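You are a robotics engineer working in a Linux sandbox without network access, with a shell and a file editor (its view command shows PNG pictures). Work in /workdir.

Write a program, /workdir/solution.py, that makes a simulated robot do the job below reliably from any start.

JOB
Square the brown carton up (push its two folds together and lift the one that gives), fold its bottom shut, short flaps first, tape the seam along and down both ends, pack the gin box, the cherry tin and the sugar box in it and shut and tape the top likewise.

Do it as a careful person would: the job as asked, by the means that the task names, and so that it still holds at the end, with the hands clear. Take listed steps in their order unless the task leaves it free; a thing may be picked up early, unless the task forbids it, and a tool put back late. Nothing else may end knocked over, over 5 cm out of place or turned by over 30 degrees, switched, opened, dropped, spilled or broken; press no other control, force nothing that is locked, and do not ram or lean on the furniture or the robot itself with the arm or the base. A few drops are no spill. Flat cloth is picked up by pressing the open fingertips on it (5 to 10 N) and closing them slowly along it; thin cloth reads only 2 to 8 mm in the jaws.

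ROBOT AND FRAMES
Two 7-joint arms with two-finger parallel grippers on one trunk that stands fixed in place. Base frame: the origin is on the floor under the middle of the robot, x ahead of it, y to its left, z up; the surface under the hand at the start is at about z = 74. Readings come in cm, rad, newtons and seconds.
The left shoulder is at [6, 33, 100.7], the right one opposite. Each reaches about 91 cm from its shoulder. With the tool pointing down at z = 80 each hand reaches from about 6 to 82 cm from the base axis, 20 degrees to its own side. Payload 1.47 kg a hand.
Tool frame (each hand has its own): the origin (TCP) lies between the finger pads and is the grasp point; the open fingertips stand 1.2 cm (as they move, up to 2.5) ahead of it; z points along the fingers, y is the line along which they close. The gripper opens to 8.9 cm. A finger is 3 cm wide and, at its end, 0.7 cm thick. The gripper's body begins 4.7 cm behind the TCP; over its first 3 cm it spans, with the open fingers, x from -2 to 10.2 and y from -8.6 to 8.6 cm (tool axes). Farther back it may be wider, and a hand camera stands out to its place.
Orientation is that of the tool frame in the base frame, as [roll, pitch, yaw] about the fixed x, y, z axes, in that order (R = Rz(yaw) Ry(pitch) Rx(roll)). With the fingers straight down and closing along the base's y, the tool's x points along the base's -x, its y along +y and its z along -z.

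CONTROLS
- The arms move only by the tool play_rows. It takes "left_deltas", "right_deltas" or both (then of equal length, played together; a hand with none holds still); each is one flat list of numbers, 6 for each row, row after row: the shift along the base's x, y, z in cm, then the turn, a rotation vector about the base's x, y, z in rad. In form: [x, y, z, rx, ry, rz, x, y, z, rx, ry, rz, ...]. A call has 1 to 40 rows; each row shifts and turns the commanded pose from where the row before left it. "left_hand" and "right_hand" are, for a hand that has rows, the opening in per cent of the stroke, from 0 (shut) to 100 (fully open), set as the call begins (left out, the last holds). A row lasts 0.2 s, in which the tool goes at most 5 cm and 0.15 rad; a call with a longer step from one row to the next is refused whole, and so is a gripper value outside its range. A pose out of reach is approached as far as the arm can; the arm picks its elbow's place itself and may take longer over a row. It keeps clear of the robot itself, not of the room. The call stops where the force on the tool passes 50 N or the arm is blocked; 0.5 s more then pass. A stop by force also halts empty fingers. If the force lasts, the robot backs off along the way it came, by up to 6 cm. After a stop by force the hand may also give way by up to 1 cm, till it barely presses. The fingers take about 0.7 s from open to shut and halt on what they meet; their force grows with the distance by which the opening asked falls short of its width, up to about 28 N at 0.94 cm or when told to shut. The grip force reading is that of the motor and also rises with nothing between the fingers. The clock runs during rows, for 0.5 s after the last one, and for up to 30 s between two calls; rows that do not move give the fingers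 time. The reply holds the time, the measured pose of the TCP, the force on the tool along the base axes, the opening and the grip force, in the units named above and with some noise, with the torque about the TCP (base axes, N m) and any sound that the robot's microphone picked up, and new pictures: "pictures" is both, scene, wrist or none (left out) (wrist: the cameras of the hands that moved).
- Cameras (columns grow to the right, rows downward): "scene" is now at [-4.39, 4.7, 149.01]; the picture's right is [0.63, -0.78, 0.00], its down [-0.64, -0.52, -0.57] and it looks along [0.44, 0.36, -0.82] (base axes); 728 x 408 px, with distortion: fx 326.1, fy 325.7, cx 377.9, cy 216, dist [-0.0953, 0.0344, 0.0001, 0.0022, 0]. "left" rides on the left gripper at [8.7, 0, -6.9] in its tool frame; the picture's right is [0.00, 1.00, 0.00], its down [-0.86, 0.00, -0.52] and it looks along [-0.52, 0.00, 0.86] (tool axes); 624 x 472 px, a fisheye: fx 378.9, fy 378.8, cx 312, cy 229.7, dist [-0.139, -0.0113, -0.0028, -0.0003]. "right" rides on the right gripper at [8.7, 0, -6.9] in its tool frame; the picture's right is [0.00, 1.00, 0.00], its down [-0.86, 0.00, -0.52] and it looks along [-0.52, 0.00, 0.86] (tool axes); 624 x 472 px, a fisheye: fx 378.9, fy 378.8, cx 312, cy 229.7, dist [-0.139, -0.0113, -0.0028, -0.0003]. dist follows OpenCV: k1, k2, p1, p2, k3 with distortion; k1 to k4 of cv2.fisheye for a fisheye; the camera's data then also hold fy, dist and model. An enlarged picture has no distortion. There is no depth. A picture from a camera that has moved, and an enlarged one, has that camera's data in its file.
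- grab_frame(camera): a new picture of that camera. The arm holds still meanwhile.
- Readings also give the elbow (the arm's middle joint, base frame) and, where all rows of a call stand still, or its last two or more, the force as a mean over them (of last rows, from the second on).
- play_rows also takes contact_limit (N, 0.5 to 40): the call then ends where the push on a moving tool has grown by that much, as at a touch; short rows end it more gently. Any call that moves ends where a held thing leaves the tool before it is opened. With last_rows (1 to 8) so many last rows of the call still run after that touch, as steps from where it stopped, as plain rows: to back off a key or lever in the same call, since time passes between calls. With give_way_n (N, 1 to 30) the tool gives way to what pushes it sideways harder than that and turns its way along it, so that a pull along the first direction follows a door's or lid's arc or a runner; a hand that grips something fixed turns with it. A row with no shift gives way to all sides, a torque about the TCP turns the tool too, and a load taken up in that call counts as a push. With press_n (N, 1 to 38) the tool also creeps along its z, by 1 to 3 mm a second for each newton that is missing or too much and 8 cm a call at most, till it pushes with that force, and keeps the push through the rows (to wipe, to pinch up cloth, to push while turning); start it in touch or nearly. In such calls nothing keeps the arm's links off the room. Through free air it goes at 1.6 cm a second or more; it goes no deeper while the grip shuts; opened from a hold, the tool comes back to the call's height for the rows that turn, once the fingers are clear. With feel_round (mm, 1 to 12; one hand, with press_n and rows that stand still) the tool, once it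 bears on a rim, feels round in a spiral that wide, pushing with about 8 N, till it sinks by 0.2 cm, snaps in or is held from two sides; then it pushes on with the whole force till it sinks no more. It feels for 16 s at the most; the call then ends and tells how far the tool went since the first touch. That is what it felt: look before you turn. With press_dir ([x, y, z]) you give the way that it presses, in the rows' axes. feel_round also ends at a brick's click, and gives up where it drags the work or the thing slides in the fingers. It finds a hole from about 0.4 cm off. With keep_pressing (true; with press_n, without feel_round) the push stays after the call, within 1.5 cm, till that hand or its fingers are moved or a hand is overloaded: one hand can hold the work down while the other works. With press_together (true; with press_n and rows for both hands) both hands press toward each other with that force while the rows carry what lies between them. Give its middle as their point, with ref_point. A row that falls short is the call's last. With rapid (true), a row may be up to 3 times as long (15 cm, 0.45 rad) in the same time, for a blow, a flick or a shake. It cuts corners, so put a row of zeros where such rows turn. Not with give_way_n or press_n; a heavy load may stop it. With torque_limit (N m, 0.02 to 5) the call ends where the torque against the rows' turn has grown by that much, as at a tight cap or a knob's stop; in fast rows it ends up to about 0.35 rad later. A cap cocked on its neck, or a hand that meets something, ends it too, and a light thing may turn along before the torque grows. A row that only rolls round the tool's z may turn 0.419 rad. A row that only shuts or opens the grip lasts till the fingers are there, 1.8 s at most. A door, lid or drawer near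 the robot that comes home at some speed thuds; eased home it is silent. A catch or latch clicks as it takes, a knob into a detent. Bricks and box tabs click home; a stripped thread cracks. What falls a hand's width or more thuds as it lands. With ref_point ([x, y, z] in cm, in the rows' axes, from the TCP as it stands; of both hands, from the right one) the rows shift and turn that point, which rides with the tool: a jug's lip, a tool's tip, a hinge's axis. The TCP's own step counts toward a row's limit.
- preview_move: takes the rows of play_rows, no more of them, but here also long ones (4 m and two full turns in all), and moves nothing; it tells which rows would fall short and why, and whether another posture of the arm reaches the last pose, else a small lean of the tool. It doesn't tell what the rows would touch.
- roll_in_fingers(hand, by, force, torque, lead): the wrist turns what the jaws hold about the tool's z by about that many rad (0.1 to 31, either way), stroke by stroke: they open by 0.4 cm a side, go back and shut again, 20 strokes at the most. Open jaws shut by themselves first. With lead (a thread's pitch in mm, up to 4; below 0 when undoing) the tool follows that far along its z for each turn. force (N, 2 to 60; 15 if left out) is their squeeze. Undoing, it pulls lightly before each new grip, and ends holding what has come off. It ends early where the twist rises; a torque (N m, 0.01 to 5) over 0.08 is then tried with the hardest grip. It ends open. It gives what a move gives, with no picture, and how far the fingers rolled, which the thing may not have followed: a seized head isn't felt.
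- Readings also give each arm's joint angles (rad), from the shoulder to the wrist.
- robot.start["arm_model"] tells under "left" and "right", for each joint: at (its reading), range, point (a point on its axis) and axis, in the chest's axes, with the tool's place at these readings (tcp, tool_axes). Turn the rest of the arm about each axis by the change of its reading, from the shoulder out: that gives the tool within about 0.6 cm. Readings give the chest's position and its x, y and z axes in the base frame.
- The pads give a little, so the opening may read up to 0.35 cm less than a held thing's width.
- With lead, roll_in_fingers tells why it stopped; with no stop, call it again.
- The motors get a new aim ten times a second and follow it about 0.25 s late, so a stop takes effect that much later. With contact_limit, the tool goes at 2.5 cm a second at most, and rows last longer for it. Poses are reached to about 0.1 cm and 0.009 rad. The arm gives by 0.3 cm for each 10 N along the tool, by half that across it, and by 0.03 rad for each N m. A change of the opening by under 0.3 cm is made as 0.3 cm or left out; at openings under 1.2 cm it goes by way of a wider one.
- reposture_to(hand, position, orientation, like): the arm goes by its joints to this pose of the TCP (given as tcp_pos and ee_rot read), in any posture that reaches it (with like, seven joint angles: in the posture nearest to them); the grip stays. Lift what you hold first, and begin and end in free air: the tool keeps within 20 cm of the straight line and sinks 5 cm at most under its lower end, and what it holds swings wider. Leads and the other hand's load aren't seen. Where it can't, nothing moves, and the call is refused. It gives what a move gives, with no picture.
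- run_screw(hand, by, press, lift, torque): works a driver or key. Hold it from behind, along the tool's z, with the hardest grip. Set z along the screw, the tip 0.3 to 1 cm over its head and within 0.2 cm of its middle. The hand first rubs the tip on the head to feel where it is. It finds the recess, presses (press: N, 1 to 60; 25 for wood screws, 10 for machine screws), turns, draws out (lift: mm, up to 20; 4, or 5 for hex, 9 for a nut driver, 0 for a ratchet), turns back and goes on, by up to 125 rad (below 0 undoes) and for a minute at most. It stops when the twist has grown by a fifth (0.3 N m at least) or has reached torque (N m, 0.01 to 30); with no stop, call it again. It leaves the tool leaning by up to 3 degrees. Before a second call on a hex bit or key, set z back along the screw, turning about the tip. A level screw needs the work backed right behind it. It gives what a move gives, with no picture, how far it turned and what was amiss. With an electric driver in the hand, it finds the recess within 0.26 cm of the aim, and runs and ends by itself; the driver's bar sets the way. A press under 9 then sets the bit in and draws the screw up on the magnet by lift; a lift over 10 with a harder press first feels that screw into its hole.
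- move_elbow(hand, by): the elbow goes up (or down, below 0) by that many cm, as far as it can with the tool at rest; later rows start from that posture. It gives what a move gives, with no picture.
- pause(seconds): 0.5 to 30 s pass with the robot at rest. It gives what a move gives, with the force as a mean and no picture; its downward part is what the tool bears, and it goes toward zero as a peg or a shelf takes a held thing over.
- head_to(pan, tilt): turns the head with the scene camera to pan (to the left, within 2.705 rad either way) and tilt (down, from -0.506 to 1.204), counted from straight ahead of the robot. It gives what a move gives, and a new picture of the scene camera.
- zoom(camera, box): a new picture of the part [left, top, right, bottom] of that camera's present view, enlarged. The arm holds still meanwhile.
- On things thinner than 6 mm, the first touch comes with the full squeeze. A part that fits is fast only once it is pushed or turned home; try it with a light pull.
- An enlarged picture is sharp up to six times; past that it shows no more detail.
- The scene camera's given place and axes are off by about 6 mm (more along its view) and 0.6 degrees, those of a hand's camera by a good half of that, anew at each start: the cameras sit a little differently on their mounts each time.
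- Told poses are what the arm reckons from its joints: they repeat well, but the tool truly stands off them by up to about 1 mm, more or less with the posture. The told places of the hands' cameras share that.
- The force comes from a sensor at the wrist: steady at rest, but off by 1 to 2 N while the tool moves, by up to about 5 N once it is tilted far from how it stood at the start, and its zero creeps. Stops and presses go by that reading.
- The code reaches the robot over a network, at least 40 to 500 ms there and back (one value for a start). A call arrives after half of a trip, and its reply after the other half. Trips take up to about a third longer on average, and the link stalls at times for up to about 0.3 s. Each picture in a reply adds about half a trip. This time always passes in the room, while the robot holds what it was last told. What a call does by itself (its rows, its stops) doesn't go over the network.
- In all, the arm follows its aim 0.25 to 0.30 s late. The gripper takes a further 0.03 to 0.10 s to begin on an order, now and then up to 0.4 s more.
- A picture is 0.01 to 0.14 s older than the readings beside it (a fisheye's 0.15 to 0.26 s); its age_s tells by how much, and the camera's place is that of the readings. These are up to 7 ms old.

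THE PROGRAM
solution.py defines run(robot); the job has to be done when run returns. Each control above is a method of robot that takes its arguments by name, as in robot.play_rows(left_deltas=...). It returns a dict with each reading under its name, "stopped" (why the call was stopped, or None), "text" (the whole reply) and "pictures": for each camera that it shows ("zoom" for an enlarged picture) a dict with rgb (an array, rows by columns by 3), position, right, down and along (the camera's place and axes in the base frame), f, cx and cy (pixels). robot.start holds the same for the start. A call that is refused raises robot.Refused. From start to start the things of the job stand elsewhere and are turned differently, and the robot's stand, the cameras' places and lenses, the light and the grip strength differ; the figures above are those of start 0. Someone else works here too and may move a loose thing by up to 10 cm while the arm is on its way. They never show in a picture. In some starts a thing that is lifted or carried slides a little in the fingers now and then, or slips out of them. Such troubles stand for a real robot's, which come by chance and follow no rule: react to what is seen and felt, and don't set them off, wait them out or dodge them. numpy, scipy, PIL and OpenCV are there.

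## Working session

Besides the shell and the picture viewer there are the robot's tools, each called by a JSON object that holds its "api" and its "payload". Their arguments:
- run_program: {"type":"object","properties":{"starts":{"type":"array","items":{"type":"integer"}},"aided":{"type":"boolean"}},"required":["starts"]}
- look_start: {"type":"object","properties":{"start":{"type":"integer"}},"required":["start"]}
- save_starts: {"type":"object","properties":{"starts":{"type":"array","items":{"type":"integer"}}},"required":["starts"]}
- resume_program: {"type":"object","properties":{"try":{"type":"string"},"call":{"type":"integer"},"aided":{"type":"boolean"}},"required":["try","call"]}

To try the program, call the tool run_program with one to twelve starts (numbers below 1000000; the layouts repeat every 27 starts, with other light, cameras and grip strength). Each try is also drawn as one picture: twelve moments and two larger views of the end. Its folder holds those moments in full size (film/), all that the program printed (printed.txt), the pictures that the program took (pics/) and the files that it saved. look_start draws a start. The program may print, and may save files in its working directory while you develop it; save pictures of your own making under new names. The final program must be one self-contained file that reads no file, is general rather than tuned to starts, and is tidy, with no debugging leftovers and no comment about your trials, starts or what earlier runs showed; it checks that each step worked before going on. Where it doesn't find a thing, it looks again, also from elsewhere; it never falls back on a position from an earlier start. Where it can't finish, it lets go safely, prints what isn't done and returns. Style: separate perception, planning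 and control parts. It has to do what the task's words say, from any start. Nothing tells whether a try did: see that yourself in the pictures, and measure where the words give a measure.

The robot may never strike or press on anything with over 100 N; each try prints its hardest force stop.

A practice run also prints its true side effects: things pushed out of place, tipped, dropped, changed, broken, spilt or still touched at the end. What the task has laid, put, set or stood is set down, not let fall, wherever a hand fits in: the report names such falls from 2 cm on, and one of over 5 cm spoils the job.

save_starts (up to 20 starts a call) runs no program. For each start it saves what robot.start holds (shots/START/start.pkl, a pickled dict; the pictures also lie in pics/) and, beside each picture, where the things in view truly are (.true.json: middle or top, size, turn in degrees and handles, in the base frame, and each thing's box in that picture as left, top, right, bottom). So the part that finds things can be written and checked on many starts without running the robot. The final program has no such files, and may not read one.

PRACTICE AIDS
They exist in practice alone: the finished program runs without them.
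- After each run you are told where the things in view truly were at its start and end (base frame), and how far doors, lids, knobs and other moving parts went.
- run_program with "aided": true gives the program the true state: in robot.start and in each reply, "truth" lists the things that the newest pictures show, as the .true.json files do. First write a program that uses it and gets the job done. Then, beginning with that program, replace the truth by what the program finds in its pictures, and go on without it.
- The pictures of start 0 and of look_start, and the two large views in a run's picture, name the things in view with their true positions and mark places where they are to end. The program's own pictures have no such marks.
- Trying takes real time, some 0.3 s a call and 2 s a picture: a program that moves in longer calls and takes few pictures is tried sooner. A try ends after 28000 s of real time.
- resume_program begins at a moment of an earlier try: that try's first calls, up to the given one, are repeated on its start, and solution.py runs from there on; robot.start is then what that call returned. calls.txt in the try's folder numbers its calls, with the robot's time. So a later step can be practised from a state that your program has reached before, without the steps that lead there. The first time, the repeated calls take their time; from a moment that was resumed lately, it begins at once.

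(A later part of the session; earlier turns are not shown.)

```bash
cd /workdir; sed -n 1,420p src/p5_job.py
```

```text
# ================================================================ the job

TRIES = 7    # for each step


class Job:
    """The steps of the job. Each can be begun anew after a Trouble."""

    def __init__(self, robot):
        self.hands, self.eyes = Hands(robot), Eyes(robot)
        self.shape, self.spot = FLAT, None    # the carton
        self.seen_clearly = None              # its spot as last seen with the arms out of the way
        self.things = {}                      # where the goods and the tape gun lie, or were taken from
        self.seen_twice = None                # the spot of one of them that a second search has borne out
        self.packed, self.mirror = [], None   # the goods in the carton, and which way round their pattern lies
        self.gun_home = None                  # where the tape gun has to go back to
        self.gun_misses = 0                   # how often in a row the hand has failed to take hold of it

    @property
    def room(self):
        return self.hands.room

    # ---- getting about

    def obstacles(self):
        """What an arm has to stay out of when it swings: the low things on the table, and the carton."""
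        out = [Bulk(Spot(self.room.front + 45, 0, 0), (50, 200), 6)]
        if self.spot is not None:
            size = np.abs(self.shape.points).max(0)
            out.append(Bulk(self.spot, size[:2], size[2]))
        return out

    def swing(self, hand, way):
        self.hands.swing(hand, way, self.obstacles())

    def park(self, *hands):
        for hand in hands or HANDS:
            if gap(self.hands.aim[hand], PARK[hand])[0] > 2 and self.hands.holds(hand) != GUN:
                self.swing(hand, [PARK[hand]])

    def choose(self, plan, choices, enough=3):
        """The first choice whose plan leaves the arms enough room, or else the one that leaves most."""
        margins = []
        for choice in choices:
            margins.append(self.hands.margin(ways_of(plan(choice))))
            if margins[-1] > enough:
                break
        log('choose', np.array(margins))
        return choices[int(np.argmax(margins))]

    def approach(self, plan, choices):
        """Brings the hands to the start of the best plan(choice), for where the carton is then; gives the choice."""
        for _ in range(3):
            choice = self.choose(plan, choices)
            ways = ways_of(plan(choice))
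            for hand in HANDS:
                if hand not in ways:
                    self.park(hand)
            for hand, way in ways.items():
                self.swing(hand, way)
            expected = self.spot
            self.find_carton()
            start = {hand: way[:1] for hand, way in ways_of(plan(choice)).items()}
            off = max(gap(self.hands.aim[hand], way[0])[0] for hand, way in start.items())
            if off < 4 and abs(self.spot.yaw - expected.yaw) < 10:
                if off > 0.6:
                    self.hands.move(start)
                return choice
        raise Trouble('the carton does not stay in its place')

    def withdraw(self):
        """Lets go of the carton and takes the hands clear of it."""
        hands = self.hands
        top = TABLE + max(bulk.top for bulk in self.obstacles())
        for hand in HANDS:
            if not hands.holds(hand) and hands.shut[hand]:
                hands.grip(hand, hands.width(hand) + 2)
        hands.move({hand: [relieved(hands.aim[hand], hands.force(hand))] for hand in HANDS})
        with suppress(Trouble):
            hands.ease({hand: [lifted(hands.aim[hand], top + REACHES[hands.holds(hand)])] for hand in HANDS}, 20)
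        self.park()

    def let_go(self):
        """Sets down whatever the hands hold and takes them away."""
        for action in (self.withdraw, self.put_good_back, self.put_gun_back, self.park):
            try:
                action()
            except Trouble as trouble:
                print(f'While letting go: {trouble}.')

    # ---- looking

    def look(self, candidates, reach=11, swing=30):
        """How well each (shape, spot) fits, near that spot, to what the head camera sees."""
        points = np.vstack([spot.world(shape.points) for shape, spot in candidates])
        size, middle = np.ptp(points, axis=0), (points.min(0) + points.max(0)) / 2
        view = self.eyes.head(block(size + (2 * reach, 2 * reach, 0), middle))
        return [fit(view, shape, spot, reach, swing, self.hands.balls()) for shape, spot in candidates]

    def look_at_table(self):
        return self.eyes.head(block((66, 100, 6), (self.room.front + 23, self.room.left - 43, TABLE + 3)))

    def find_carton(self):
        """Looks where the carton is. With the arms in the picture, that may only show that it is still there."""
        [match] = self.look([(self.shape, self.spot)])
        check(self, match)
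        doubtful = match.hidden > 0.2 or self.spot is self.seen_clearly
        if doubtful and match.kept > 0.85 and (match.hidden > 0.2 or match.spot.distance(self.spot) < 2):
            return
        if doubtful or match.quality < 0.75:
            self.stand_back()
        else:
            self.spot = match.spot

    def stand_back(self):
        """Takes the hands away, for a clear look at the carton."""
        self.park()
        for reach, swing, needed in ((11, 30, 0.75), (20, 80, 0.6)):
            [match] = self.look([(self.shape, self.spot)], reach, swing)
            check(self, match)
            if match.quality > needed:
                self.spot = self.seen_clearly = match.spot
                return
        self.eyes.turn_head()
        raise Trouble('the carton is not to be seen in the shape that it should have')

    def identify(self, candidates):
        """Takes the carton to have that one of the (shape, spot) candidates which explains the picture best."""
        matches = self.look(candidates)
        best = int(np.argmax([match.weight() for match in matches]))
        log('identify', best, matches[best].spot, np.array([m.quality for m in matches]), np.array([m.cover / matches[best].cover for m in matches]))
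        self.shape, near = candidates[best]
        self.spot = matches[best].spot if matches[best].quality > 0.75 else near

    def confirm(self, after, target):
        """Makes sure that the carton has taken on the shape after, near the target."""
        self.identify([(after, target), (self.shape, self.spot)])
        if self.shape is not after:
            raise Trouble('the carton has stayed as it was')

    def look_round(self):
        """Takes note of things that have been moved."""
        view = self.look_at_table()
        for name, spot in self.things.items():
            match = fit(view, SHAPES[name], spot, 12, 45)
            if match.quality > 0.8 and match.spot.distance(spot) > 1:
                log('MOVED', name, spot, match.spot, match.quality)
                self.things[name] = match.spot

    def views_for(self, name):
        """Views in which to search for a thing: from the head, then from above the likeliest places."""
        self.park()
        yield self.look_at_table()
        hand = 'right' if name == GUN else 'left'
        for spot in (self.things[name], self.spot):
            self.swing(hand, [look_pose([spot.foot], self.room, -90 * SIDES[hand], self.obstacles())])
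            self.hands.grip(hand, STROKE)
            yield self.eyes.wrist(hand)

    def locate(self, name):
        """Searches for a thing that is not where it was; gives the shape in which it is seen."""
        for view in self.views_for(name):
            match = find_thing(view, name, self.room, 16)
            if name == GUN:
                match = max(match, fit(view, ON_SIDE, match.spot, 4, 20), key=Match.weight)
            log('find', name, match.spot, match.quality, 'upturned' * (match.shape is UPTURNED), 'on side' * (match.shape is ON_SIDE))
            if match.quality - match.hidden > 0.55:
                self.things[name] = match.spot
                return match.shape
        raise Trouble(f'the {name} is not to be seen')

    def sight(self, hand, name):
        """Looks at a thing from the hand that hovers over it. True if it still lies about where it was thought to."""
        expected = self.things[name]
        match = fit(self.eyes.wrist(hand), SHAPES[name], expected, 3, 12)
        log('sight', name, expected, match.spot, match.quality, match.hidden)
        off, trusted = match.spot.distance(expected), expected is self.seen_twice
        self.seen_twice = None
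        if match.quality > (0.7 if name == GUN else 0.3 + 0.1 * off) and match.hidden < 0.3 and off < 3.5:
            self.things[name] = match.spot
            return off < 1.5
        if trusted:
            return True
        shape = self.locate(name)
        if self.things[name].distance(expected) < 0.7:
            self.seen_twice = self.things[name]
        if name == GUN:
            self.set_gun_right(shape)
        return False

    def find_all(self):
        """Finds the table, the flat carton, the goods and the tape gun with the head camera."""
        room = self.hands.room = find_room(self.eyes.head())
        self.eyes.edges = room.front, room.left
        view = self.look_at_table()
        for name in SHAPES:
            match = find_thing(view, name, room)
            if match.quality < 0.55:
                raise Trouble(f'the {name} is not to be seen')
            self.things[name] = match.spot
        near = search(view, FLAT, (room.front - 8, room.back), (room.left - 80, room.left - 10))
        self.spot = fit(view, FLAT, near, 6, 45).spot
        return [('scene', view, name, middle_of(name, spot)) for name, spot in self.things.items()]

    def survey(self):
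        """Finds everything, and sets the cameras right by seeing the same things from several sides."""
        self.park()
        self.eyes.fix = dict.fromkeys(self.eyes.fix, np.zeros(6))
        self.eyes.turn_head()
        sightings, first, depth_errors = self.find_all(), dict(self.things), []
        for hand, names in (('left', GOODS), ('right', [GUN])):
            for camera_side in (90, -90):
                points = [middle_of(name, first[name]) for name in names]
                self.swing(hand, [look_pose(points, self.room, camera_side, self.obstacles())])
                self.hands.grip(hand, STROKE)
                view = self.eyes.wrist(hand)
                for name in names:
                    match = fit(view, SHAPES[name], first[name], 5, 10)
                    if match.quality > 0.8:
                        sightings.append((hand, view, name, middle_of(name, match.spot)))
                        depth_errors += [depth_error(view, match.spot)] if name == GUN else []
            self.park(hand)
        sightings += self.find_all()
        if any(first[name].distance(spot) > 1 for name, spot in self.things.items()):
            raise Trouble('something was moved while the cameras were being set')
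        log('sightings', len(sightings))
        self.eyes.fix = calibrate(sightings, depth_errors)
        self.find_all()
        self.gun_home = self.things[GUN]
        check_all(self)

    # ---- making up the carton

    def slide_flat(self):
        """Slides the flat carton to where the hands have room at its folds."""
        hands = self.hands
        for _ in range(2):
            target = flat_target(self.spot, self.room, bulks(self.things))
            log('flat', self.spot, target)
            if target is self.spot:
                return
            planned_from = self.spot
            pitch = self.approach(lambda pitch: plan_slide(self.spot, target, pitch), (0, 10, 20))
            if self.spot.distance(planned_from) < 2:
                plan = plan_slide(self.spot, target, pitch)
                hands.move(plan['near'], grip=dict(left=0, right=0))
                hands.ease(plan['down'])
                hands.drag(plan['slide'], 6)
                hands.move(plan['up'])
                self.spot = target
                self.find_carton()
            self.look_round()

    def raise_walls(self, pitch):
        hands, plan = self.hands, plan_square(self.shape, self.spot, pitch)
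        hands.move(plan['near'], grip=dict(left=0, right=0))
        hands.ease(plan['down'])
        zero = hands.forces()
        hands.move(plan['push'], step=0.5)
        show(hands, 'push')
        if hands.squeeze(self.spot.across, zero) < 6 * squeezed(self.shape.angle):
            raise Trouble('the folds are not between the hands')
        hands.move(plan['lift'], step=1.0)
        show(hands, 'lift'); truth(hands)
        plan = plan_square(self.shape, self.spot, pitch, hands.press(['right'], -Z, 14, 2.0, zero)['right'])
        show(hands, 'pressed'); truth(hands)
        hands.move(plan['leave'], step=2.0)
        show(hands, 'leave'); truth(hands)
        hands.move(plan['bend'], step=1.0)
        show(hands, 'bend'); truth(hands)
        if (hands.force('right') - zero['right'])[2] < 5:
            raise Trouble('the fold has slipped from the finger')
        hands.wait(6)
        hands.move(plan['back'], step=2)

    def square(self):
        if self.shape is FLAT:
            self.slide_flat()
        planned_from = self.spot
        pitch = self.approach(lambda pitch: plan_square(self.shape, self.spot, pitch), (0, 6, 12, 18))
        if self.spot.distance(planned_from) > 2:
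            raise Trouble('the carton was moved')
        try:
            self.raise_walls(pitch)
            self.confirm(Carton(LYING, OPEN, OPEN), squared_spot(self.shape, self.spot))
        except Trouble:
            self.withdraw()
            self.identify([(shape, self.spot) for shape in [FLAT, *map(Sleeve, range(6, 79, 3))]])
            raise

    def tip(self, after, target):
        """Sets the carton down at the target; tipped a quarter turn forward if after, its shape then, is another."""
        hands = self.hands
        angle, pitches = (0, (0, 12, 24)) if after is self.shape else (90, (60, 70, 50, 42, 34, 26, 78, 18))
        pitch = self.approach(lambda pitch: plan_tip(self.shape, self.spot, target, pitch, angle), pitches)
        plan = plan_tip(self.shape, self.spot, target, pitch, angle)
        hands.ease(plan['down'], grip=dict(left=CLAMP, right=CLAMP))
        zero = hands.forces()
        hands.move(plan['clamp'], step=0.5)
        show(hands, 'clamp')
        if hands.squeeze(self.spot.across, zero) < 4:
            raise Trouble('the carton is not between the hands')
        try:
            hands.move(plan['turn'], step=2, turn_step=0.1, carrying=True)
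            hands.move(plan['lower'], step=0.5)
            show(hands, 'lower')
            if hands.squeeze(target.across, zero) < 3:
                raise Trouble('it has slipped from between the hands')
            hands.move(plan['release'], step=0.6)
            hands.move(plan['up'])
        except Trouble as trouble:
            print(f'While tipping the carton: {trouble}.')
            self.withdraw()
            self.confirm(after, target)
        else:
            self.shape, self.spot = after, target
            self.find_carton()

    def stand_up(self):
        self.look_round()
        self.tip(Carton(CROSSWISE, OPEN, OPEN), folding_target(self.room, bulks(self.things)))

    def bend_flaps(self, plan_for, dwell, flaps):
        """Both hands bend a pair of flaps at once."""
        hands = self.hands
        plan = plan_for(self.approach(plan_for, (0, 5, 10)))
        hands.ease(plan['down'], grip=dict(left=0, right=0))
        zero = hands.forces()
        hands.ease(plan['bend'], 25, step=0.9)
        show(hands, 'bent'); truth(hands)
        if min(hands.force(hand)[2] - zero[hand][2] for hand in HANDS) < 1.5:
            raise Trouble('a flap was missed')
        hands.wait(dwell)
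        hands.move(plan['back'], step=1.5)
        hands.move(plan['up'])
        self.shape = self.shape.with_flaps(flaps)

    def fold_short_flaps(self):
        """Bends them well past level, as far as the goods allow, since they spring back."""
        deepest = 112 if self.packed else 130
        self.bend_flaps(lambda pitch: plan_short_flaps(self.shape, self.spot, pitch, deepest), 4, SHORTS_FOLDED)

    def fold_long_flaps(self):
        self.bend_flaps(lambda pitch: plan_long_flaps(self.shape, self.spot, pitch), 0.5, FOLDED)

    def fold_long_flap(self, hand):
        """Folds one long flap of the full carton; under the first, the other hand holds the short flaps down."""
        hands, first = self.hands, hand == 'right'
        self.stand_back()

        def plan_for(pitch):
            plan = plan_long_flap(self.shape, self.spot, hand, pitch)
            return {**plan, 'pin': ways_of(plan_pin(self.shape, self.spot))} if first else plan
        pitch = self.approach(plan_for, (12, 20, 4))
        pin = plan_pin(self.shape, self.spot)
        if first:
            hands.move(pin['near'], grip=dict(left=STROKE))
            hands.ease(pin['down'], 15)
            show(hands, 'pinned')
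        hands.ease(plan_for(pitch)['down'], grip={hand: 0})
        zero = hands.forces()
        plan = plan_long_flap(self.shape, self.spot, hand, pitch, hands.press([hand], -Z, 11, 1.4)[hand] - 0.2)
        hands.ease(plan['bend'], 16, step=0.8)
        show(hands, 'bent'); truth(hands)
        if hands.force(hand)[2] - zero[hand][2] < 1.5:
            raise Trouble('a flap was missed')
        hands.wait(2)
        hands.move(plan['back'], step=1.5)
        hands.move(plan['up'])
        if first:
            hands.move(pin['up'])
        self.shape = self.shape.with_flaps(ONE_LONG_FOLDED if first else FOLDED)

    def turn(self, stance, target):
        """Turns the carton a quarter round by a long flap, into the stance."""
        hands = self.hands
        if self.shape.stance is not stance:
            self.shape = Carton(stance, self.shape.flaps, self.shape.other_flaps)
            self.spot = Spot(self.spot.x, self.spot.y, self.spot.yaw - 90)
        pitch = self.approach(lambda pitch: plan_turn(self.shape, self.spot, target, pitch), (0, 12, 24))
        plan = plan_turn(self.shape, self.spot, target, pitch)
        hands.grip('right', 4)
        hands.ease(plan['down'])
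        if not 0.15 < hands.grip('right', 0) < 0.8:
            raise Trouble('the flap is not between the fingers')
        self.spot = self.spot.toward(target, 0.5)
        hands.move(plan['turn'], step=1.5, turn_step=0.1, carrying=True)
        show(hands, 'turned')
        hands.grip('right', 3)
        hands.move(plan['up'])
        self.spot = target
        self.find_carton()
        if self.spot.distance(target) > 3 or abs(self.spot.yaw - target.yaw) > 10:
            raise Trouble('the carton has not turned with the hand')

    def taping_place(self):
        self.look_round()
        shut = Carton(LENGTHWISE, SHUT, self.shape.other_flaps)

        def plan_for(spot):
            return {**plan_tape(shut, spot), 'hold': ways_of(plan_hold(shut, spot, 18))}
        return self.choose(plan_for, tape_targets(self.room, self.things))

    def turn_for_taping(self):
        self.turn(LENGTHWISE, self.taping_place())

    def turn_for_folding(self):
        self.turn(CROSSWISE, folding_target(self.room, bulks(self.things)))

    # ---- taping

    def gun_seat(self):
        """How far off its planned place in the hand the tape gun is seen."""
        place, tool = self.hands.pose('right')
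        axes = tool @ GRASP_AXES.T
        return hub_offset(self.eyes.wrist('right'), place - axes @ GRASP, axes)

    def clear_of_carton(self, poses, opening=5.5):
        return min(clearance(hand_points(pose, opening), self.obstacles()[1:]) for pose in poses) > 0.5
```

```bash
cd /workdir; sed -n 420,800p src/p5_job.py; cat src/p6_run.py
```

```text
    def can_take_gun(self):
        """Whether the tape gun lies so that the hand can take it up for work."""
        gun, home = self.things[GUN], self.gun_home
        plan = plan_gun(gun, self.room)
        return (abs(wrap(gun.yaw)) < 45 and gun.y > home.y - 7 and self.clear_of_carton(plan['down']['right'])
                and self.hands.margin(ways_of(plan)) > 0)

    def hoist_gun(self, stance):
        """Lifts the tape gun by the end of its handle, so that it hangs from the fingers."""
        hands, plan_for = self.hands, partial(plan_hoist, stance, self.things[GUN])
        pitches = [pitch for pitch in (25, 0, -20, -35) if self.clear_of_carton(ways_of(plan_for(pitch))['right'])]
        plan = plan_for(self.choose(plan_for, pitches or [0]))
        if not pitches or hands.margin(ways_of(plan)) < 0:
            self.gun_misses += 2
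            raise Trouble('there is no getting at the handle of the tape gun')
        log('hoist', self.things[GUN])
        self.swing('right', ways_of(plan)['right'])
        hands.grip('right', 5.5)
        self.gun_misses += 1
        hands.ease(plan['near'], 4)
        hands.ease(plan['down'], 4, step=0.4)
        hands.take('right', GUN, HANGING)
        hands.move(plan['up'], step=2)
        self.gun_misses = 0
        show(hands, 'hoisted'); snap(self)

    def lay_gun_out(self):
        """Lays the hanging tape gun down right side up: in its own place, or as much nearer as the hand needs."""
        hands, home = self.hands, self.gun_home
        places = [Spot(x, home.y, home.yaw) for x in np.arange(home.x, self.room.front + 1, -4)] or [home]
        target = self.things[GUN] = self.choose(plan_lay_out, places, enough=1)
        self.swing('right', ways_of(plan_lay_out(target))['right'])
        hands.wait(1)
        hang = np.degrees(np.arcsin(np.clip(hands.torque('right') @ target.across / GUN_MOMENT, -0.7, 0.7)))
        log('lay out', target, hang, hands.torque('right')); snap(self)
        plan = plan_lay_out(target, hang)
        hands.move(plan['near'], step=2.5, turn_step=0.1, rest=3)
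        show(hands, 'slanted'); log(hands.torque('right')); snap(self)
        if hands.move(plan['stand'], step=0.25, contact_limit=3):
            raise Trouble('the tape gun does not reach down to the table')
        show(hands, 'stood')
        plan = plan_lay_out(target, hang, plan['near']['right'][-1][0][2] - 3 - hands.aim['right'][0][2])
        hands.ease(plan['lay'], 30)
        show(hands, 'lying'); snap(self)
        self.set_gun_down(plan['down'])
        hands.move(plan['up'])
        snap(self)

    def shove_gun(self, stance):
        """Slides the tape gun out into the open, where it comes to lie flat; it may be leaning on something."""
        hands, gun, home = self.hands, self.things[GUN], self.gun_home
        if gun.world((ROLL[0], 0, 0))[1] < home.y - 16:
            raise Trouble('the tape gun lies among other things')
        plan_for = partial(plan_shove, gun, shove_way(stance, gun, home))
        slants = [(lean, pitch) for lean in (8, 25, 40) for pitch in (0, 20, 35)]
        slants = [slant for slant in slants if self.clear_of_carton(plan_for(*slant)['down']['right'], 0)] or slants[6:]
        plan = plan_for(*self.choose(lambda slant: plan_for(*slant), slants))
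        log('shove', gun, shove_way(stance, gun, home), slants[0]); snap(self)
        self.swing('right', ways_of(plan)['right'])
        hands.grip('right', 0)
        hands.ease(plan['near'], 4)
        if hands.move(plan['down'], contact_limit=3):
            raise Trouble('the tape gun is not under the fingers')
        with suppress(Trouble):    # it may topple from under the fingers
            hands.drag(plan['slide'], 8)
        show(hands, 'shoved'); snap(self)
        self.withdraw()

    def set_gun_right(self, stance):
        """Lays the tape gun so that the hand can take it up for work."""
        if stance is ON_SIDE or self.gun_misses > 1:
            self.gun_misses = min(self.gun_misses, 1)
            self.shove_gun(stance)
            stance = self.locate(GUN)
        if stance is ON_SIDE:
            raise Trouble('the tape gun has not toppled')
        if stance is UPTURNED or not self.can_take_gun():
            self.hoist_gun(stance)
            self.lay_gun_out()

    def set_gun_down(self, down):
        """Lowers the tape gun till the table bears it, and lets go. It may hang lower than it was grasped."""
        hands, zero = self.hands, self.hands.forces()
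        hands.move(down, contact_limit=8)
        hands.press(['right'], -Z, 4, 2 + gap(hands.aim['right'], down['right'][-1])[0], zero)
        show(hands, 'laid')
        hands.release('right', 5.5)

    def hover_over_gun(self):
        """Brings the right hand over the tape gun, in a posture for taping, and sees that the gun lies ready there."""
        for _ in range(4):
            taking = ways_of(plan_gun(self.things[GUN], self.room))['right'][1:]
            whole = taking + ways_of(plan_tape(self.shape, self.spot))['right']
            self.swing('right', whole if self.hands.margin(dict(right=whole)) > 0 else taking)
            self.hands.grip('right', 5.5)
            if self.sight('right', GUN):
                return
        raise Trouble('the tape gun does not stay in its place')

    def take_gun(self):
        """Takes the tape gun up; gives its seat in the hand."""
        hands = self.hands
        if self.gun_misses > 1:
            self.set_gun_right(self.locate(GUN))
        self.hover_over_gun()
        plan = plan_gun(self.things[GUN], self.room)
        hands.move(plan['near'])
        self.gun_misses += 1
        hands.ease(dict(right=plan['behind']['right'] + plan['down']['right']), 5, slack=1.2)
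        hands.press(['right'], -Z, 4, 1.6)
        hands.move(dict(right=[shifted(hands.aim['right'], Z * 0.33)]))    # the fingertips advance as they close
        hands.take('right', GUN, GUN_LOAD)
        self.gun_misses = 0
        show(hands, 'gripped')
        seat = self.gun_seat()
        hands.move(plan['up'], step=2.5)
        return seat

    def carry_gun(self, way):
        """Takes the gun to the start of the way: straight there, unless the arm needs another posture for the way."""
        if self.hands.can_follow('right', way):
            self.hands.move(dict(right=way[:1]), step=2.5, turn_step=0.1)
        else:
            log('The gun has to swing', self.hands.joints('right'))
            self.swing('right', way)

    def ready_gun(self):
        """Brings the gun beside the carton; gives the force read in free air, with it slanted and upright."""
        weights, plan = [], plan_tape(self.shape, self.spot)
        self.carry_gun(ways_of(plan)['right'])
        for stage in ('slanted', 'upright'):
            self.hands.move(plan[stage], step=2.5, turn_step=0.1, rest=3)
            weights.append((self.hands.aim['right'][1] @ GRASP_AXES.T, self.hands.force('right')))
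        log('weights', weights[0][1], weights[1][1], self.hands.joints('right')); slip(self.hands)
        return weights

    def tape(self):
        """Holds the long flaps shut and lays a strip up the far wall, along the seam and down the near wall."""
        hands = self.hands
        self.put_gun_back()
        self.stand_back()
        if hands.margin(ways_of(plan_tape(self.shape, self.spot))) < -2:
            self.tip(self.shape, self.taping_place())
            self.stand_back()
        seat = self.take_gun()
        roller = Roller(hands, self.ready_gun())
        pitch = self.approach(lambda pitch: plan_hold(self.shape, self.spot, pitch), (18, 26, 10))
        hold, plan = plan_hold(self.shape, self.spot, pitch), plan_tape(self.shape, self.spot)
        track = seam_track(self.shape, self.spot)
        hands.grip('left', 6)
        zero = hands.forces()
        hands.ease(hold['down'], 25)
        hands.ease(hold['shut'], 25, grip=dict(left=4))
        hands.press(['left'], -Z, 12, 1.0, zero)
        show(hands, 'held'); truth(hands)
        hands.move(plan['above'], step=2)
        slide = self.gun_seat() - seat
        log('seat', seat, slide)
        if not hands.holds('right') or np.hypot(slide[0] / 1.5, slide[2]) > 0.9:
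            raise Trouble('the tape gun has slid in the fingers')
        hands.ease(plan['enter'], 4)
        if not roller.feel(track['far_wall'][:1]):
            raise Trouble('the roller does not meet the carton')
        hands.heard('rip')
        roller.feel(track['far_wall'][1:])
        roller.climb(track['far_edge'])
        begun = hands.heard('rip')
        roller.feel(track['start'])
        self.shape = self.shape.with_flaps(SHUT)
        hands.move(hold['lift'], step=1.0, grip=dict(left=4.6))
        hands.move(hold['aside'], step=1.5, grip=dict(left=0))
        hands.press(['left'], -Z, 10, 3.0)
        show(hands, 'aside'); truth(hands); slip(hands)
        roller.feel(track['seam'])
        roller.run(track['near_edge'])
        roller.feel(track['near_wall'])
        slip(hands)
        cut = hands.heard('snap') or any(roller.run([mark]) or hands.heard('snap') for mark in track['cut'])
        hands.move(plan['leave'], step=2)
        hands.move(hold['up'])
        if not (begun and cut):
            raise Trouble('the tape was not cut' if begun else 'the tape did not take on the far wall')
        self.check_tape()

    def check_tape(self):
        self.stand_back()
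        if min(taped_share(self.eyes.head(self.spot.world(self.shape.points * 1.2)), self.shape, self.spot)) < 0.7:
            raise Trouble('the strip is not all there')

    def put_gun_back(self):
        """Lays the gun down in its place, if the hand holds it. It may hang lower than it was grasped."""
        hands = self.hands
        if not hands.holds('right'):
            return
        if hands.load('right') is HANGING:
            return self.lay_gun_out()
        self.things[GUN] = self.gun_home
        plan = plan_gun(self.gun_home, self.room)
        hands.move(plan_tape(self.shape, self.spot)['slanted'], step=2.5, turn_step=0.1)
        self.carry_gun(ways_of(plan)['right'])
        hands.move(plan['over'], step=2.5)
        slip(hands)
        self.set_gun_down(plan['down'])
        hands.move({'right': plan['over']['right'][1:]})

    def return_gun(self):
        """Lays the gun where it was taken from; takes it up again if it has come to lie elsewhere."""
        for _ in range(3):
            self.put_gun_back()
            if not self.sight('right', GUN):
                self.hover_over_gun()
            gun, home = self.things[GUN], self.gun_home
            if gun.distance(home) < 3 and abs(wrap(gun.yaw - home.yaw)) < 15:
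                return
            self.take_gun()
        raise Trouble('the tape gun is not back in its place')

    # ---- packing

    def tip_on_end(self):
        self.look_round()
        target = packing_target(self.room, bulks(self.things))
        self.tip(Carton(ON_END, OPEN, SHUT), Spot(max(target.x, 48), target.y, 0))

    def tip_upright(self):
        self.tip(Carton(LENGTHWISE, OPEN, SHUT), packing_target(self.room, bulks(self.things)))

    def around(self, name):
        """All that stands round a good."""
        others = {other: spot for other, spot in self.things.items() if other != name}
        return bulks(others) + fixtures(self.room) + self.obstacles()[1:]

    def choose_grasp(self, name, spot, needed):
        """A way to take a good up at the spot that leaves the hand and the arm the needed room, if there is one."""
        for grasp in grasps(name, spot, self.around(name), needed)[:6]:
            if self.hands.margin(ways_of(plan_pick(name, grasp))) > 0.6 + needed:
                return grasp

    def choose_drag(self, name):
        """Which good to slide where, for the hand to get at the named one."""
        spot = self.things[name]
        for target in drag_targets(name, spot, self.room, self.around(name)):
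            if self.choose_grasp(name, target, 1.5):
                return name, target
        for other in sorted(set(self.things) - {name, GUN}, key=lambda other: spot.distance(self.things[other])):
            start = self.things[other]
            for target in drag_targets(other, start, self.room, self.around(other)):
                if target.distance(spot) > start.distance(spot) + 7:
                    return other, target
        raise Trouble(f'there is no getting at the {name}')

    def drag(self, name, target):
        hands = self.hands
        log('drag', name, self.things[name], target)
        slants = [(lean, pitch) for lean in (10, 22) for pitch in (10, 22, 34, 44)]
        slant = self.choose(lambda slant: plan_drag(name, self.things[name], target, *slant), slants)
        plan = plan_drag(name, self.things[name], target, *slant)
        self.swing('left', ways_of(plan)['left'])
        hands.move(plan['over'], grip=dict(left=STROKE))
        if self.sight('left', name):
            plan = plan_drag(name, self.things[name], target, *slant)
            hands.move(plan['near'], grip=dict(left=0), rest=3)
            hands.ease(plan['down'], 5, slack=1.0)
            hands.drag(plan['slide'], 6)
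            self.things[name] = target
            hands.move(plan['up'])

    def pick(self, name):
        """Takes a good up, after making room for the hand if need be."""
        hands, opening = self.hands, GOODS[name][1] + 1.5
        for _ in range(8):
            grasp = self.choose_grasp(name, self.things[name], 0.4)
            log('grasp', name, grasp)
            if grasp is None:
                self.drag(*self.choose_drag(name))
                continue
            plan = plan_pick(name, grasp)
            self.swing('left', ways_of(plan)['left'])
            hands.move(plan['over'], grip=dict(left=opening))
            if self.sight('left', name):
                break
            if self.in_carton(name):
                return
        else:
            raise Trouble(f'the {name} could not be got at')
        seen = self.things[name]
        self.things[name] = Spot(seen.x, seen.y, grasp.yaw + wrap(seen.yaw - grasp.yaw, SHAPES[name].period))
        plan = plan_pick(name, self.things[name])
        hands.move(plan['near'])
        hands.ease(plan['down'], 5)
        hands.take('left', name)
        hands.move(plan['up'])
        show(hands, 'picked'); in_hand(self, name)

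    def put_good_back(self):
        hands, name = self.hands, self.hands.holds('left')
        if name is None:
            return
        plan = plan_pick(name, self.things[name])
        self.swing('left', ways_of(plan)['left'])
        hands.move(plan['over'])
        hands.move(plan['down'], contact_limit=4)
        hands.release('left', GOODS[name][1] + 1.5)
        hands.move(plan['up'])

    def place(self, name):
        hands = self.hands
        self.approach(lambda _: plan_place(name, self.spot, self.mirror), [None])
        in_hand(self, name)
        plan = plan_place(name, self.spot, self.mirror)
        hands.move(plan['near'])
        hands.ease(plan['down'], 5, slack=1.5)
        show(hands, 'down')
        if not hands.holds('left'):
            raise Trouble(f'the {name} has slipped out')
        hands.release('left', GOODS[name][1] + 0.6)
        hands.move(plan['up'], step=2)
        self.things[name] = slot(name, self.spot, self.mirror)
        share = share_seen(self.eyes.wrist('left'), name, self.things[name], FLOOR)
        log('seen', share); goods(self)
        if share < 0.2:
            self.locate(name)

    def pack(self, name):
        self.put_good_back()
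        self.stand_back()
        if self.mirror is None:
            self.mirror = max(MIRRORS, key=lambda mirror: min(
                self.hands.margin(ways_of(plan_place(good, self.spot, mirror))) for good in SLOTS))
        if not self.in_carton(name):
            self.pick(name)
        if self.hands.holds('left'):
            self.place(name)
        if not self.in_carton(name):
            raise Trouble(f'the {name} is not in the carton')
        del self.things[name]
        self.packed.append(name)

    def in_carton(self, name):
        return np.all(np.abs(self.spot.local(self.things[name].foot)[:2]) < (LONG, SHORT))

    def parts(self):
        """The parts of the job in their order, each with its steps."""
        return [
            ('finding the things', [self.survey]),
            ('squaring the carton up', [self.square]),
            ('folding its bottom shut', [self.stand_up, self.fold_short_flaps, self.turn_for_taping,
                                         self.fold_long_flaps]),
            ('taping its bottom', [self.tape]),
            ('laying the tape gun aside', [self.return_gun]),
            ('turning it over', [self.tip_on_end, self.tip_upright]),
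            *[(f'packing the {name}', [partial(self.pack, name)]) for name in SLOTS],
            ('folding its top shut', [self.turn_for_folding, self.fold_short_flaps, self.turn_for_taping,
                                      partial(self.fold_long_flap, 'right'), partial(self.fold_long_flap, 'left')]),
            ('taping its top', [self.tape]),
            ('putting the tape gun back', [self.return_gun]),
            ('taking the hands away', [self.park]),
        ]

    def achieve(self, step):
        """Does a step, and begins it anew if it runs into trouble."""
        for attempt in range(1, TRIES + 1):
            try:
                if attempt > 1:
                    self.withdraw()
                return step()
            except (Trouble, self.hands.robot.Refused) as trouble:
                if attempt == TRIES:
                    raise
                print(f'Beginning a step anew: {trouble}.')
                troubled(self)


def run(robot):
    job = Job(robot)
    parts = job.parts()
    undone = [name for name, _ in parts]
    for name, steps in parts:
        try:
            for step in steps:
                job.achieve(step)
            undone.remove(name)
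        except Exception as trouble:
            print(f'Giving up {name}: {trouble}.')
            job.let_go()
            if steps != [job.return_gun]:
                break
    print(f'Not done: {"; ".join(undone)}.' if undone else 'The carton is packed, and taped at its bottom and its top.')
```

```bash
cd /workdir; cat src/p0_base.py; cat src/dbg.py; cat dev/exp_post.py
```

```text
"""Make up a flat carton, tape its bottom, pack three goods in it, and tape its top.

Parts: geometry, perception (pictures to poses), planning (poses and arm postures),
control (moves and touches) and the job's steps. Lengths in cm, forces in N, base frame.
"""
import re
from contextlib import suppress
from dataclasses import dataclass
from functools import partial
from itertools import cycle

import cv2
import numpy as np
from scipy import ndimage, optimize
from scipy.spatial.transform import Rotation

# ================================================================ geometry

X, Y, Z = np.eye(3)
HANDS = ('left', 'right')
TABLE = 74.0


class Trouble(Exception):
    """A step cannot be carried out, or did not work."""


class Refusal(Trouble):
    """The robot has refused a call, and nothing has moved."""


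def unit(v):
    v = np.asarray(v, float)
    return v / np.linalg.norm(v)


def cos(degrees):
    return np.cos(np.radians(degrees))


def sin(degrees):
    return np.sin(np.radians(degrees))


def turn(axis, degrees):
    return Rotation.from_rotvec(unit(axis) * np.radians(degrees)).as_matrix()


def rotvec(matrix):
    return Rotation.from_matrix(matrix).as_rotvec()


def heading(degrees):
    return np.array([cos(degrees), sin(degrees), 0.0])


def bearing(v):
    return float(np.degrees(np.arctan2(v[1], v[0])))


def wrap(degrees, period=360.0):
    return (degrees + period / 2) % period - period / 2


def at_height(p, z):
    return np.array([p[0], p[1], z])


def frame(z, x):
    """Tool axes with the fingers along z and the camera's side toward x."""
    z = unit(z)
    x = unit(np.asarray(x, float) - z * np.dot(x, z))
    return np.column_stack([x, np.cross(z, x), z])


def shifted(pose, by):
    return pose[0] + by, pose[1]


def backed(pose, by):
    """The pose drawn back along its fingers."""
    return shifted(pose, -pose[1][:, 2] * by)


def between(a, b, share):
    spin = Rotation.from_rotvec(rotvec(b[1] @ a[1].T) * share).as_matrix()
    return a[0] + (b[0] - a[0]) * share, spin @ a[1]


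def gap(a, b):
    """Distance (cm) and angle (rad) between two poses."""
    return np.linalg.norm(b[0] - a[0]), np.linalg.norm(rotvec(b[1] @ a[1].T))


import pickle, base64, time, traceback, sys, builtins
_LOG=[None]
def print(*a,file=None):
    if _LOG[0] is None: _LOG[0]=open('log.txt','w',buffering=1)
    builtins.print(*a,file=_LOG[0])
    s=' '.join(map(str,a))
    if s.startswith(('Begin','FAILED','END','TRUE','MOVED','SOUND','While','The ')): builtins.print(s[:200])
np.set_printoptions(precision=2,suppress=True,linewidth=200)
def _f(x):
    if isinstance(x,(float,np.floating)): return round(float(x),2)
    if isinstance(x,Spot): return '(%.1f %.1f %.1f)'%(x.x,x.y,x.yaw)
    return x
def log(*a): print(*[_f(x) for x in a])
def show(h,tag=''):
    L=h.reply
    print(tag,'t',L['time_s'],*[f"| {k[0]} {L[k+'_tcp_pos']} F{L[k+'_wrist_force']} w{L[k+'_gripper_width']}" for k in HANDS])
def _T(r): return {t['name']:t for t in r.get('truth',[])}
def _tl(T):
    s=' '.join(f"{n[13:].replace(' flap','').replace('bottom','B').replace('top','T').replace(' ','').replace('wall','W').replace('front','f').replace('back','b').replace('left','l').replace('right','r')}={t['now']:.0f}" for n,t in sorted(T.items()) if 'now' in t and abs(t['now'])>1.5)
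    c=T.get('brown carton'); return s+' | '+str(c and (c['centre'],c['yaw'],c['tilt']))
def truth(h,tag='',cam='scene',quiet=False):
    if not AIDED[0]: return {}
    T=_T(h.robot.grab_frame(camera=cam))
    if not quiet: print('  #',tag,_tl(T))
    return T
def check(job,m):
    spot=m.spot if m else job.spot
    T=_T(job.eyes.robot.last); o=''
    W=[T.get('brown carton'+n) for n in ('',' back wall',' left wall',' right wall')]
    for a,b in ((0,1),(2,3)):
        if W[a] and W[b] and isinstance(job.shape,Carton):
            c=(np.array(W[a]['centre'])+W[b]['centre'])/2; o='err %.2f %.2f z%.1f yaw %.1f'%(spot.x-c[0],spot.y-c[1],c[2],wrap(spot.yaw-bearing(np.array(W[a]['centre'])-W[b]['centre']),90))
    if isinstance(job.shape,Sleeve) and W[0]:
        y=W[0]['yaw']; c=np.array(W[0]['centre'])+heading(y)*8.1; o='err %.2f %.2f yaw %.1f'%(spot.x-c[0],spot.y-c[1],wrap(spot.yaw-y,90))
    log('carton',job.spot,'->',spot,m and 'q%.2f h%.2f k%.2f'%(m.quality,m.hidden,m.kept),o)
def check_all(job):
    T=_T(job.eyes.robot.last); log('room',job.room.front,job.room.left,job.room.leaflet,'fix',*job.eyes.fix.values())
    for n,p in job.things.items():
        t=T.get('red '+n if n==GUN else n)
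        if t: b=t['handles'][0] if n==GUN else t['centre']; log(' ',n,p,'err',p.x-b[0],p.y-b[1],wrap(p.yaw-t['yaw'],SHAPES[n].period))
    check(job,None)
def goods(job):
    T=_T(job.eyes.robot.last)
    for n in GOODS:
        if n in T: log('  ',n,job.spot.local(np.array(T[n]['centre'])),wrap(T[n]['yaw']-job.spot.yaw,180),T[n]['tilt'])
def slip(h):
    if not AIDED[0]: return
    t=_T(h.robot.grab_frame(camera='right')).get('red tape gun')
    if not t: print('  slip: no gun'); return
    p,R=h.pose('right'); F=R@GRASP_AXES.T
    c=F.T@(np.array(t['centre'])-p)+GRASP; g=F.T@(np.array(t['handles'][0])-p)+GRASP; d=c-g
    print('  slip h',g,'about v %.1f about w %.1f'%(np.degrees(np.arctan2(d[2],d[0])),np.degrees(np.arctan2(d[1],d[0]))-10.4))
def swung(hand,margin,q,n):
    if margin<1 or n>1: log('swing',hand,margin,q,n)
def rolled(r,mark):
    h=r.hands; o=[l for l in h.reply['text'].split('\n') if 'heard' in l]
    log('  roll',mark.point,round(float(np.degrees(np.arcsin(mark.axes[2,1])))),'F',r.force(mark.axes),'err',r.error,*o)
def in_hand(job,name):
    if not AIDED[0]: return
    h=job.hands; t=_T(h.robot.grab_frame(camera='left')).get(name)
    if t:
        p,R=h.pose('left'); p0,R0=hold_pose(name,Spot(0,0,0)); d=R0@R.T@(np.array(t['centre'])-p)+p0-Z*(TABLE+GOODS[name][2]/2)
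        log('  in hand',d,'yaw',wrap(t['yaw']-bearing(R[:,0]),180),'tilt',t['tilt'])
def snap(job):
    t=_T(job.eyes.robot.grab_frame(camera='scene')).get('red tape gun'); print('  gun',t and (t['centre'],t['yaw'],t['tilt'],t['handles']))
def troubled(job):
    print(traceback.format_exc(limit=-2,chain=False)); show(job.hands,'TROUBLE'); truth(job.hands,'TROUBLE')
AIDED=[False]; FRESH=0
class Proxy:
    def __init__(s,robot,n): s.r=robot; s.n=n; s.start=s.last=robot.start; s.Refused=robot.Refused; AIDED[0]='truth' in robot.start; s.seen={}; s.job=None; s.quiet=set()
    def __getattr__(s,k):
        f=getattr(s.r,k)
        def g(**kw):
            s.n+=1; before=s.job.hands.reply; s.last=r=f(**kw)
            if k=='reposture_to':
                hd=kw['hand']; q0=np.array(before[hd+'_joint angles']); q1=np.array(r[hd+'_joint angles']); a=s.job.hands.arms[hd]
                cl=a.clearance(q0+(q1-q0)*np.linspace(0,1,40)[:,None],s.job.obstacles()[-1:]).min()
                print('  repo',s.n,hd,q0,'->',q1,'off %.2f'%(np.abs(q1-kw['like']).max() if 'like' in kw else -1),'max %.2f'%np.abs(q1-q0).max(),'dt %.1f'%(r['time_s']-before['time_s']),'clear %.1f'%cl,[l for l in r['text'].split('\n') if not l.startswith(('time','left_','right_','chest','head pan','right joints','left joints'))])
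            if k=='preview_move':
                if 'every row is in' not in r['text']: print('preview',r['text'][:500])
                return r
            for l in r['text'].split('\n'):
                if 'leant' in l: print('SOUND',s.n,l,r.get('left_joint angles'),r.get('right_joint angles'))
                if 'heard' in l and not set(l[6:].replace(',',' ').split())<={'rip','snap'}: print('SOUND',s.n,l)
            if k in('play_rows','reposture_to') and s.job.things:
                for hd in HANDS:
                    q=np.array([r[hd+'_joint angles']]); G=s.job.hands.arms[hd].balls(q); c=np.concatenate([g[0] for g in G],1); rr=np.concatenate([g[1] for g in G])
                    for nm,b in zip(('leaf','win'),fixtures(s.job.room)):
                        d=(b.distance(c)-rr)[0]+.5
                        if d.min()<0.7: print('  close',s.n,hd,nm,'ball',d.argmin(),round(d.min(),1),q[0])
            for n,t in _T(r).items():
                if n in GOODS or n=='red tape gun':
                    if sys._getframe(4).f_code.co_name=='drag' or sys._getframe(5).f_code.co_name=='drag': s.quiet.add(n)
                    c=np.array(t['centre']); m=n.replace('red ','')
                    if n in s.seen and np.linalg.norm(c-s.seen[n])>1 and m not in s.job.hands.held.values() and m not in s.job.packed and m not in s.quiet: print('TRUE MOVE',s.n,n,s.seen[n],c,t['yaw'],t['tilt'])
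                    s.seen[n]=c; s.quiet.discard(m)
            s.quiet|=set(s.job.hands.held.values())
            return r
        return g
def run(robot):
    robot=Proxy(robot,0); job=robot.job=Job(robot); first=0; notes=[]
    if CK:
        ck=pickle.loads(base64.b64decode(CK)); robot.n=ck['n']; first=ck['k']+1
        mk=lambda v: Spot(*v)
        st=lambda m:[s for s in (LYING,CROSSWISE,LENGTHWISE,ON_END) if np.allclose(s,m)][0]
        job.things={n:mk(v) for n,v in ck['things'].items()}; job.spot=mk(ck['spot']); job.shape=FLAT if ck['shape'] is None else Carton(st(ck['shape'][0]),*ck['shape'][1:])
        r=ck['room']; job.hands.room=Room(r[0],r[1],mk(r[2])); job.hands.aim=ck['aim']; job.eyes.edges=r[:2]; job.eyes.fix=ck['fix']; job.eyes.wide=dict(ck['wide'],rgb=np.zeros(ck['wide']['rgb'],np.uint8))
        if FRESH: job.hands.aim={h:job.hands.pose(h) for h in HANDS}; robot.n=FRESH
        for k,v in ck['more'].items(): setattr(job,k,v)
        job.gun_home=mk(ck['home']) if 'home' in ck else job.things[GUN]
        if ck['k'] in (6,18): job.hands.note('right',GUN,GUN_LOAD)
    steps=[s for _,part in job.parts() for s in part]; T0=time.time()
    for k in range(first,len(steps)):
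        step=steps[k]; name=getattr(step,'__name__',None) or step.func.__name__+' '+step.args[0]; t0=time.time(); print('==',k,name,'call',robot.n,'t',job.hands.reply['time_s'])
        try: job.achieve(step)
        except Exception:
            print(traceback.format_exc(limit=-3)); truth(job.hands,'FAILED'); print('FAILED in',k,name); job.let_go(); break
        t=lambda p:(p.x,p.y,p.yaw)
        pickle.dump(dict(n=robot.n,k=k,things={n:t(p) for n,p in job.things.items()},spot=t(job.spot),shape=None if job.shape is FLAT else (job.shape.stance,job.shape.flaps,job.shape.other_flaps),
            room=(job.room.front,job.room.left,t(job.room.leaflet)),aim=job.hands.aim,fix=job.eyes.fix,wide={**{a:b for a,b in job.eyes.wide.items() if a!='rgb'},'rgb':job.eyes.wide['rgb'].shape},
            home=t(job.gun_home),more=dict(packed=job.packed,mirror=job.mirror)),open(f'ck{k}.pkl','wb'))
        if k==LAST: break
    if 'EXP' in globals():
        try: EXP(job)
        except Exception: print(traceback.format_exc(limit=-3)); print('FAILED exp')
    print('END after',k,name,'call',robot.n,'real %.0f'%(time.time()-T0))
def EXP(job):
    job.park(); h=job.hands; arm=h.arms['right']; job.shape=Carton(LENGTHWISE,SHUT,SHUT); job.spot=job.taping_place(); log('spot',job.spot)
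    J=lambda t:log(t,h.joints('right'),h.reply['right_elbow'],h.reply['right_tcp_pos'])
    def taping():
        job.ready_gun(); plan=plan_tape(job.shape,job.spot); track=seam_track(job.shape,job.spot); track['cut']=track['cut'][:3]
        h.move(dict(right=plan['above']['right']+plan['enter']['right']),step=2)
        h.move(dict(right=[m.hovering(0,Z*1.5) for ms in track.values() for m in ms]),step=1.2,turn_step=0.06); J('cut')
        h.move(plan['leave'],step=2); J('leave')
        return plan
    def elbow(by):
        h.call('move_elbow',hand='right',by=by); J('elbow'); print([l for l in h.reply['text'].split('\n') if not l.startswith(('left_','right_','chest','head pan'))])
    job.take_gun(); J('high'); way=ways_of(plan_gun(job.gun_home,job.room))['right']
    for k in range(3):
        print('== pass',k); job.shape=Carton(LENGTHWISE,SHUT,OPEN if k==2 else SHUT)
        plan=taping()
        if k!=1: h.move(plan['slanted'],step=2.5,turn_step=0.1); J('slanted')
        elbow(20)
        job.carry_gun(way); J('high')
        h.move(dict(right=way[1:4]),step=2.5); J('near'); h.move(dict(right=way[:1]),step=2.5)
    job.put_gun_back()
```

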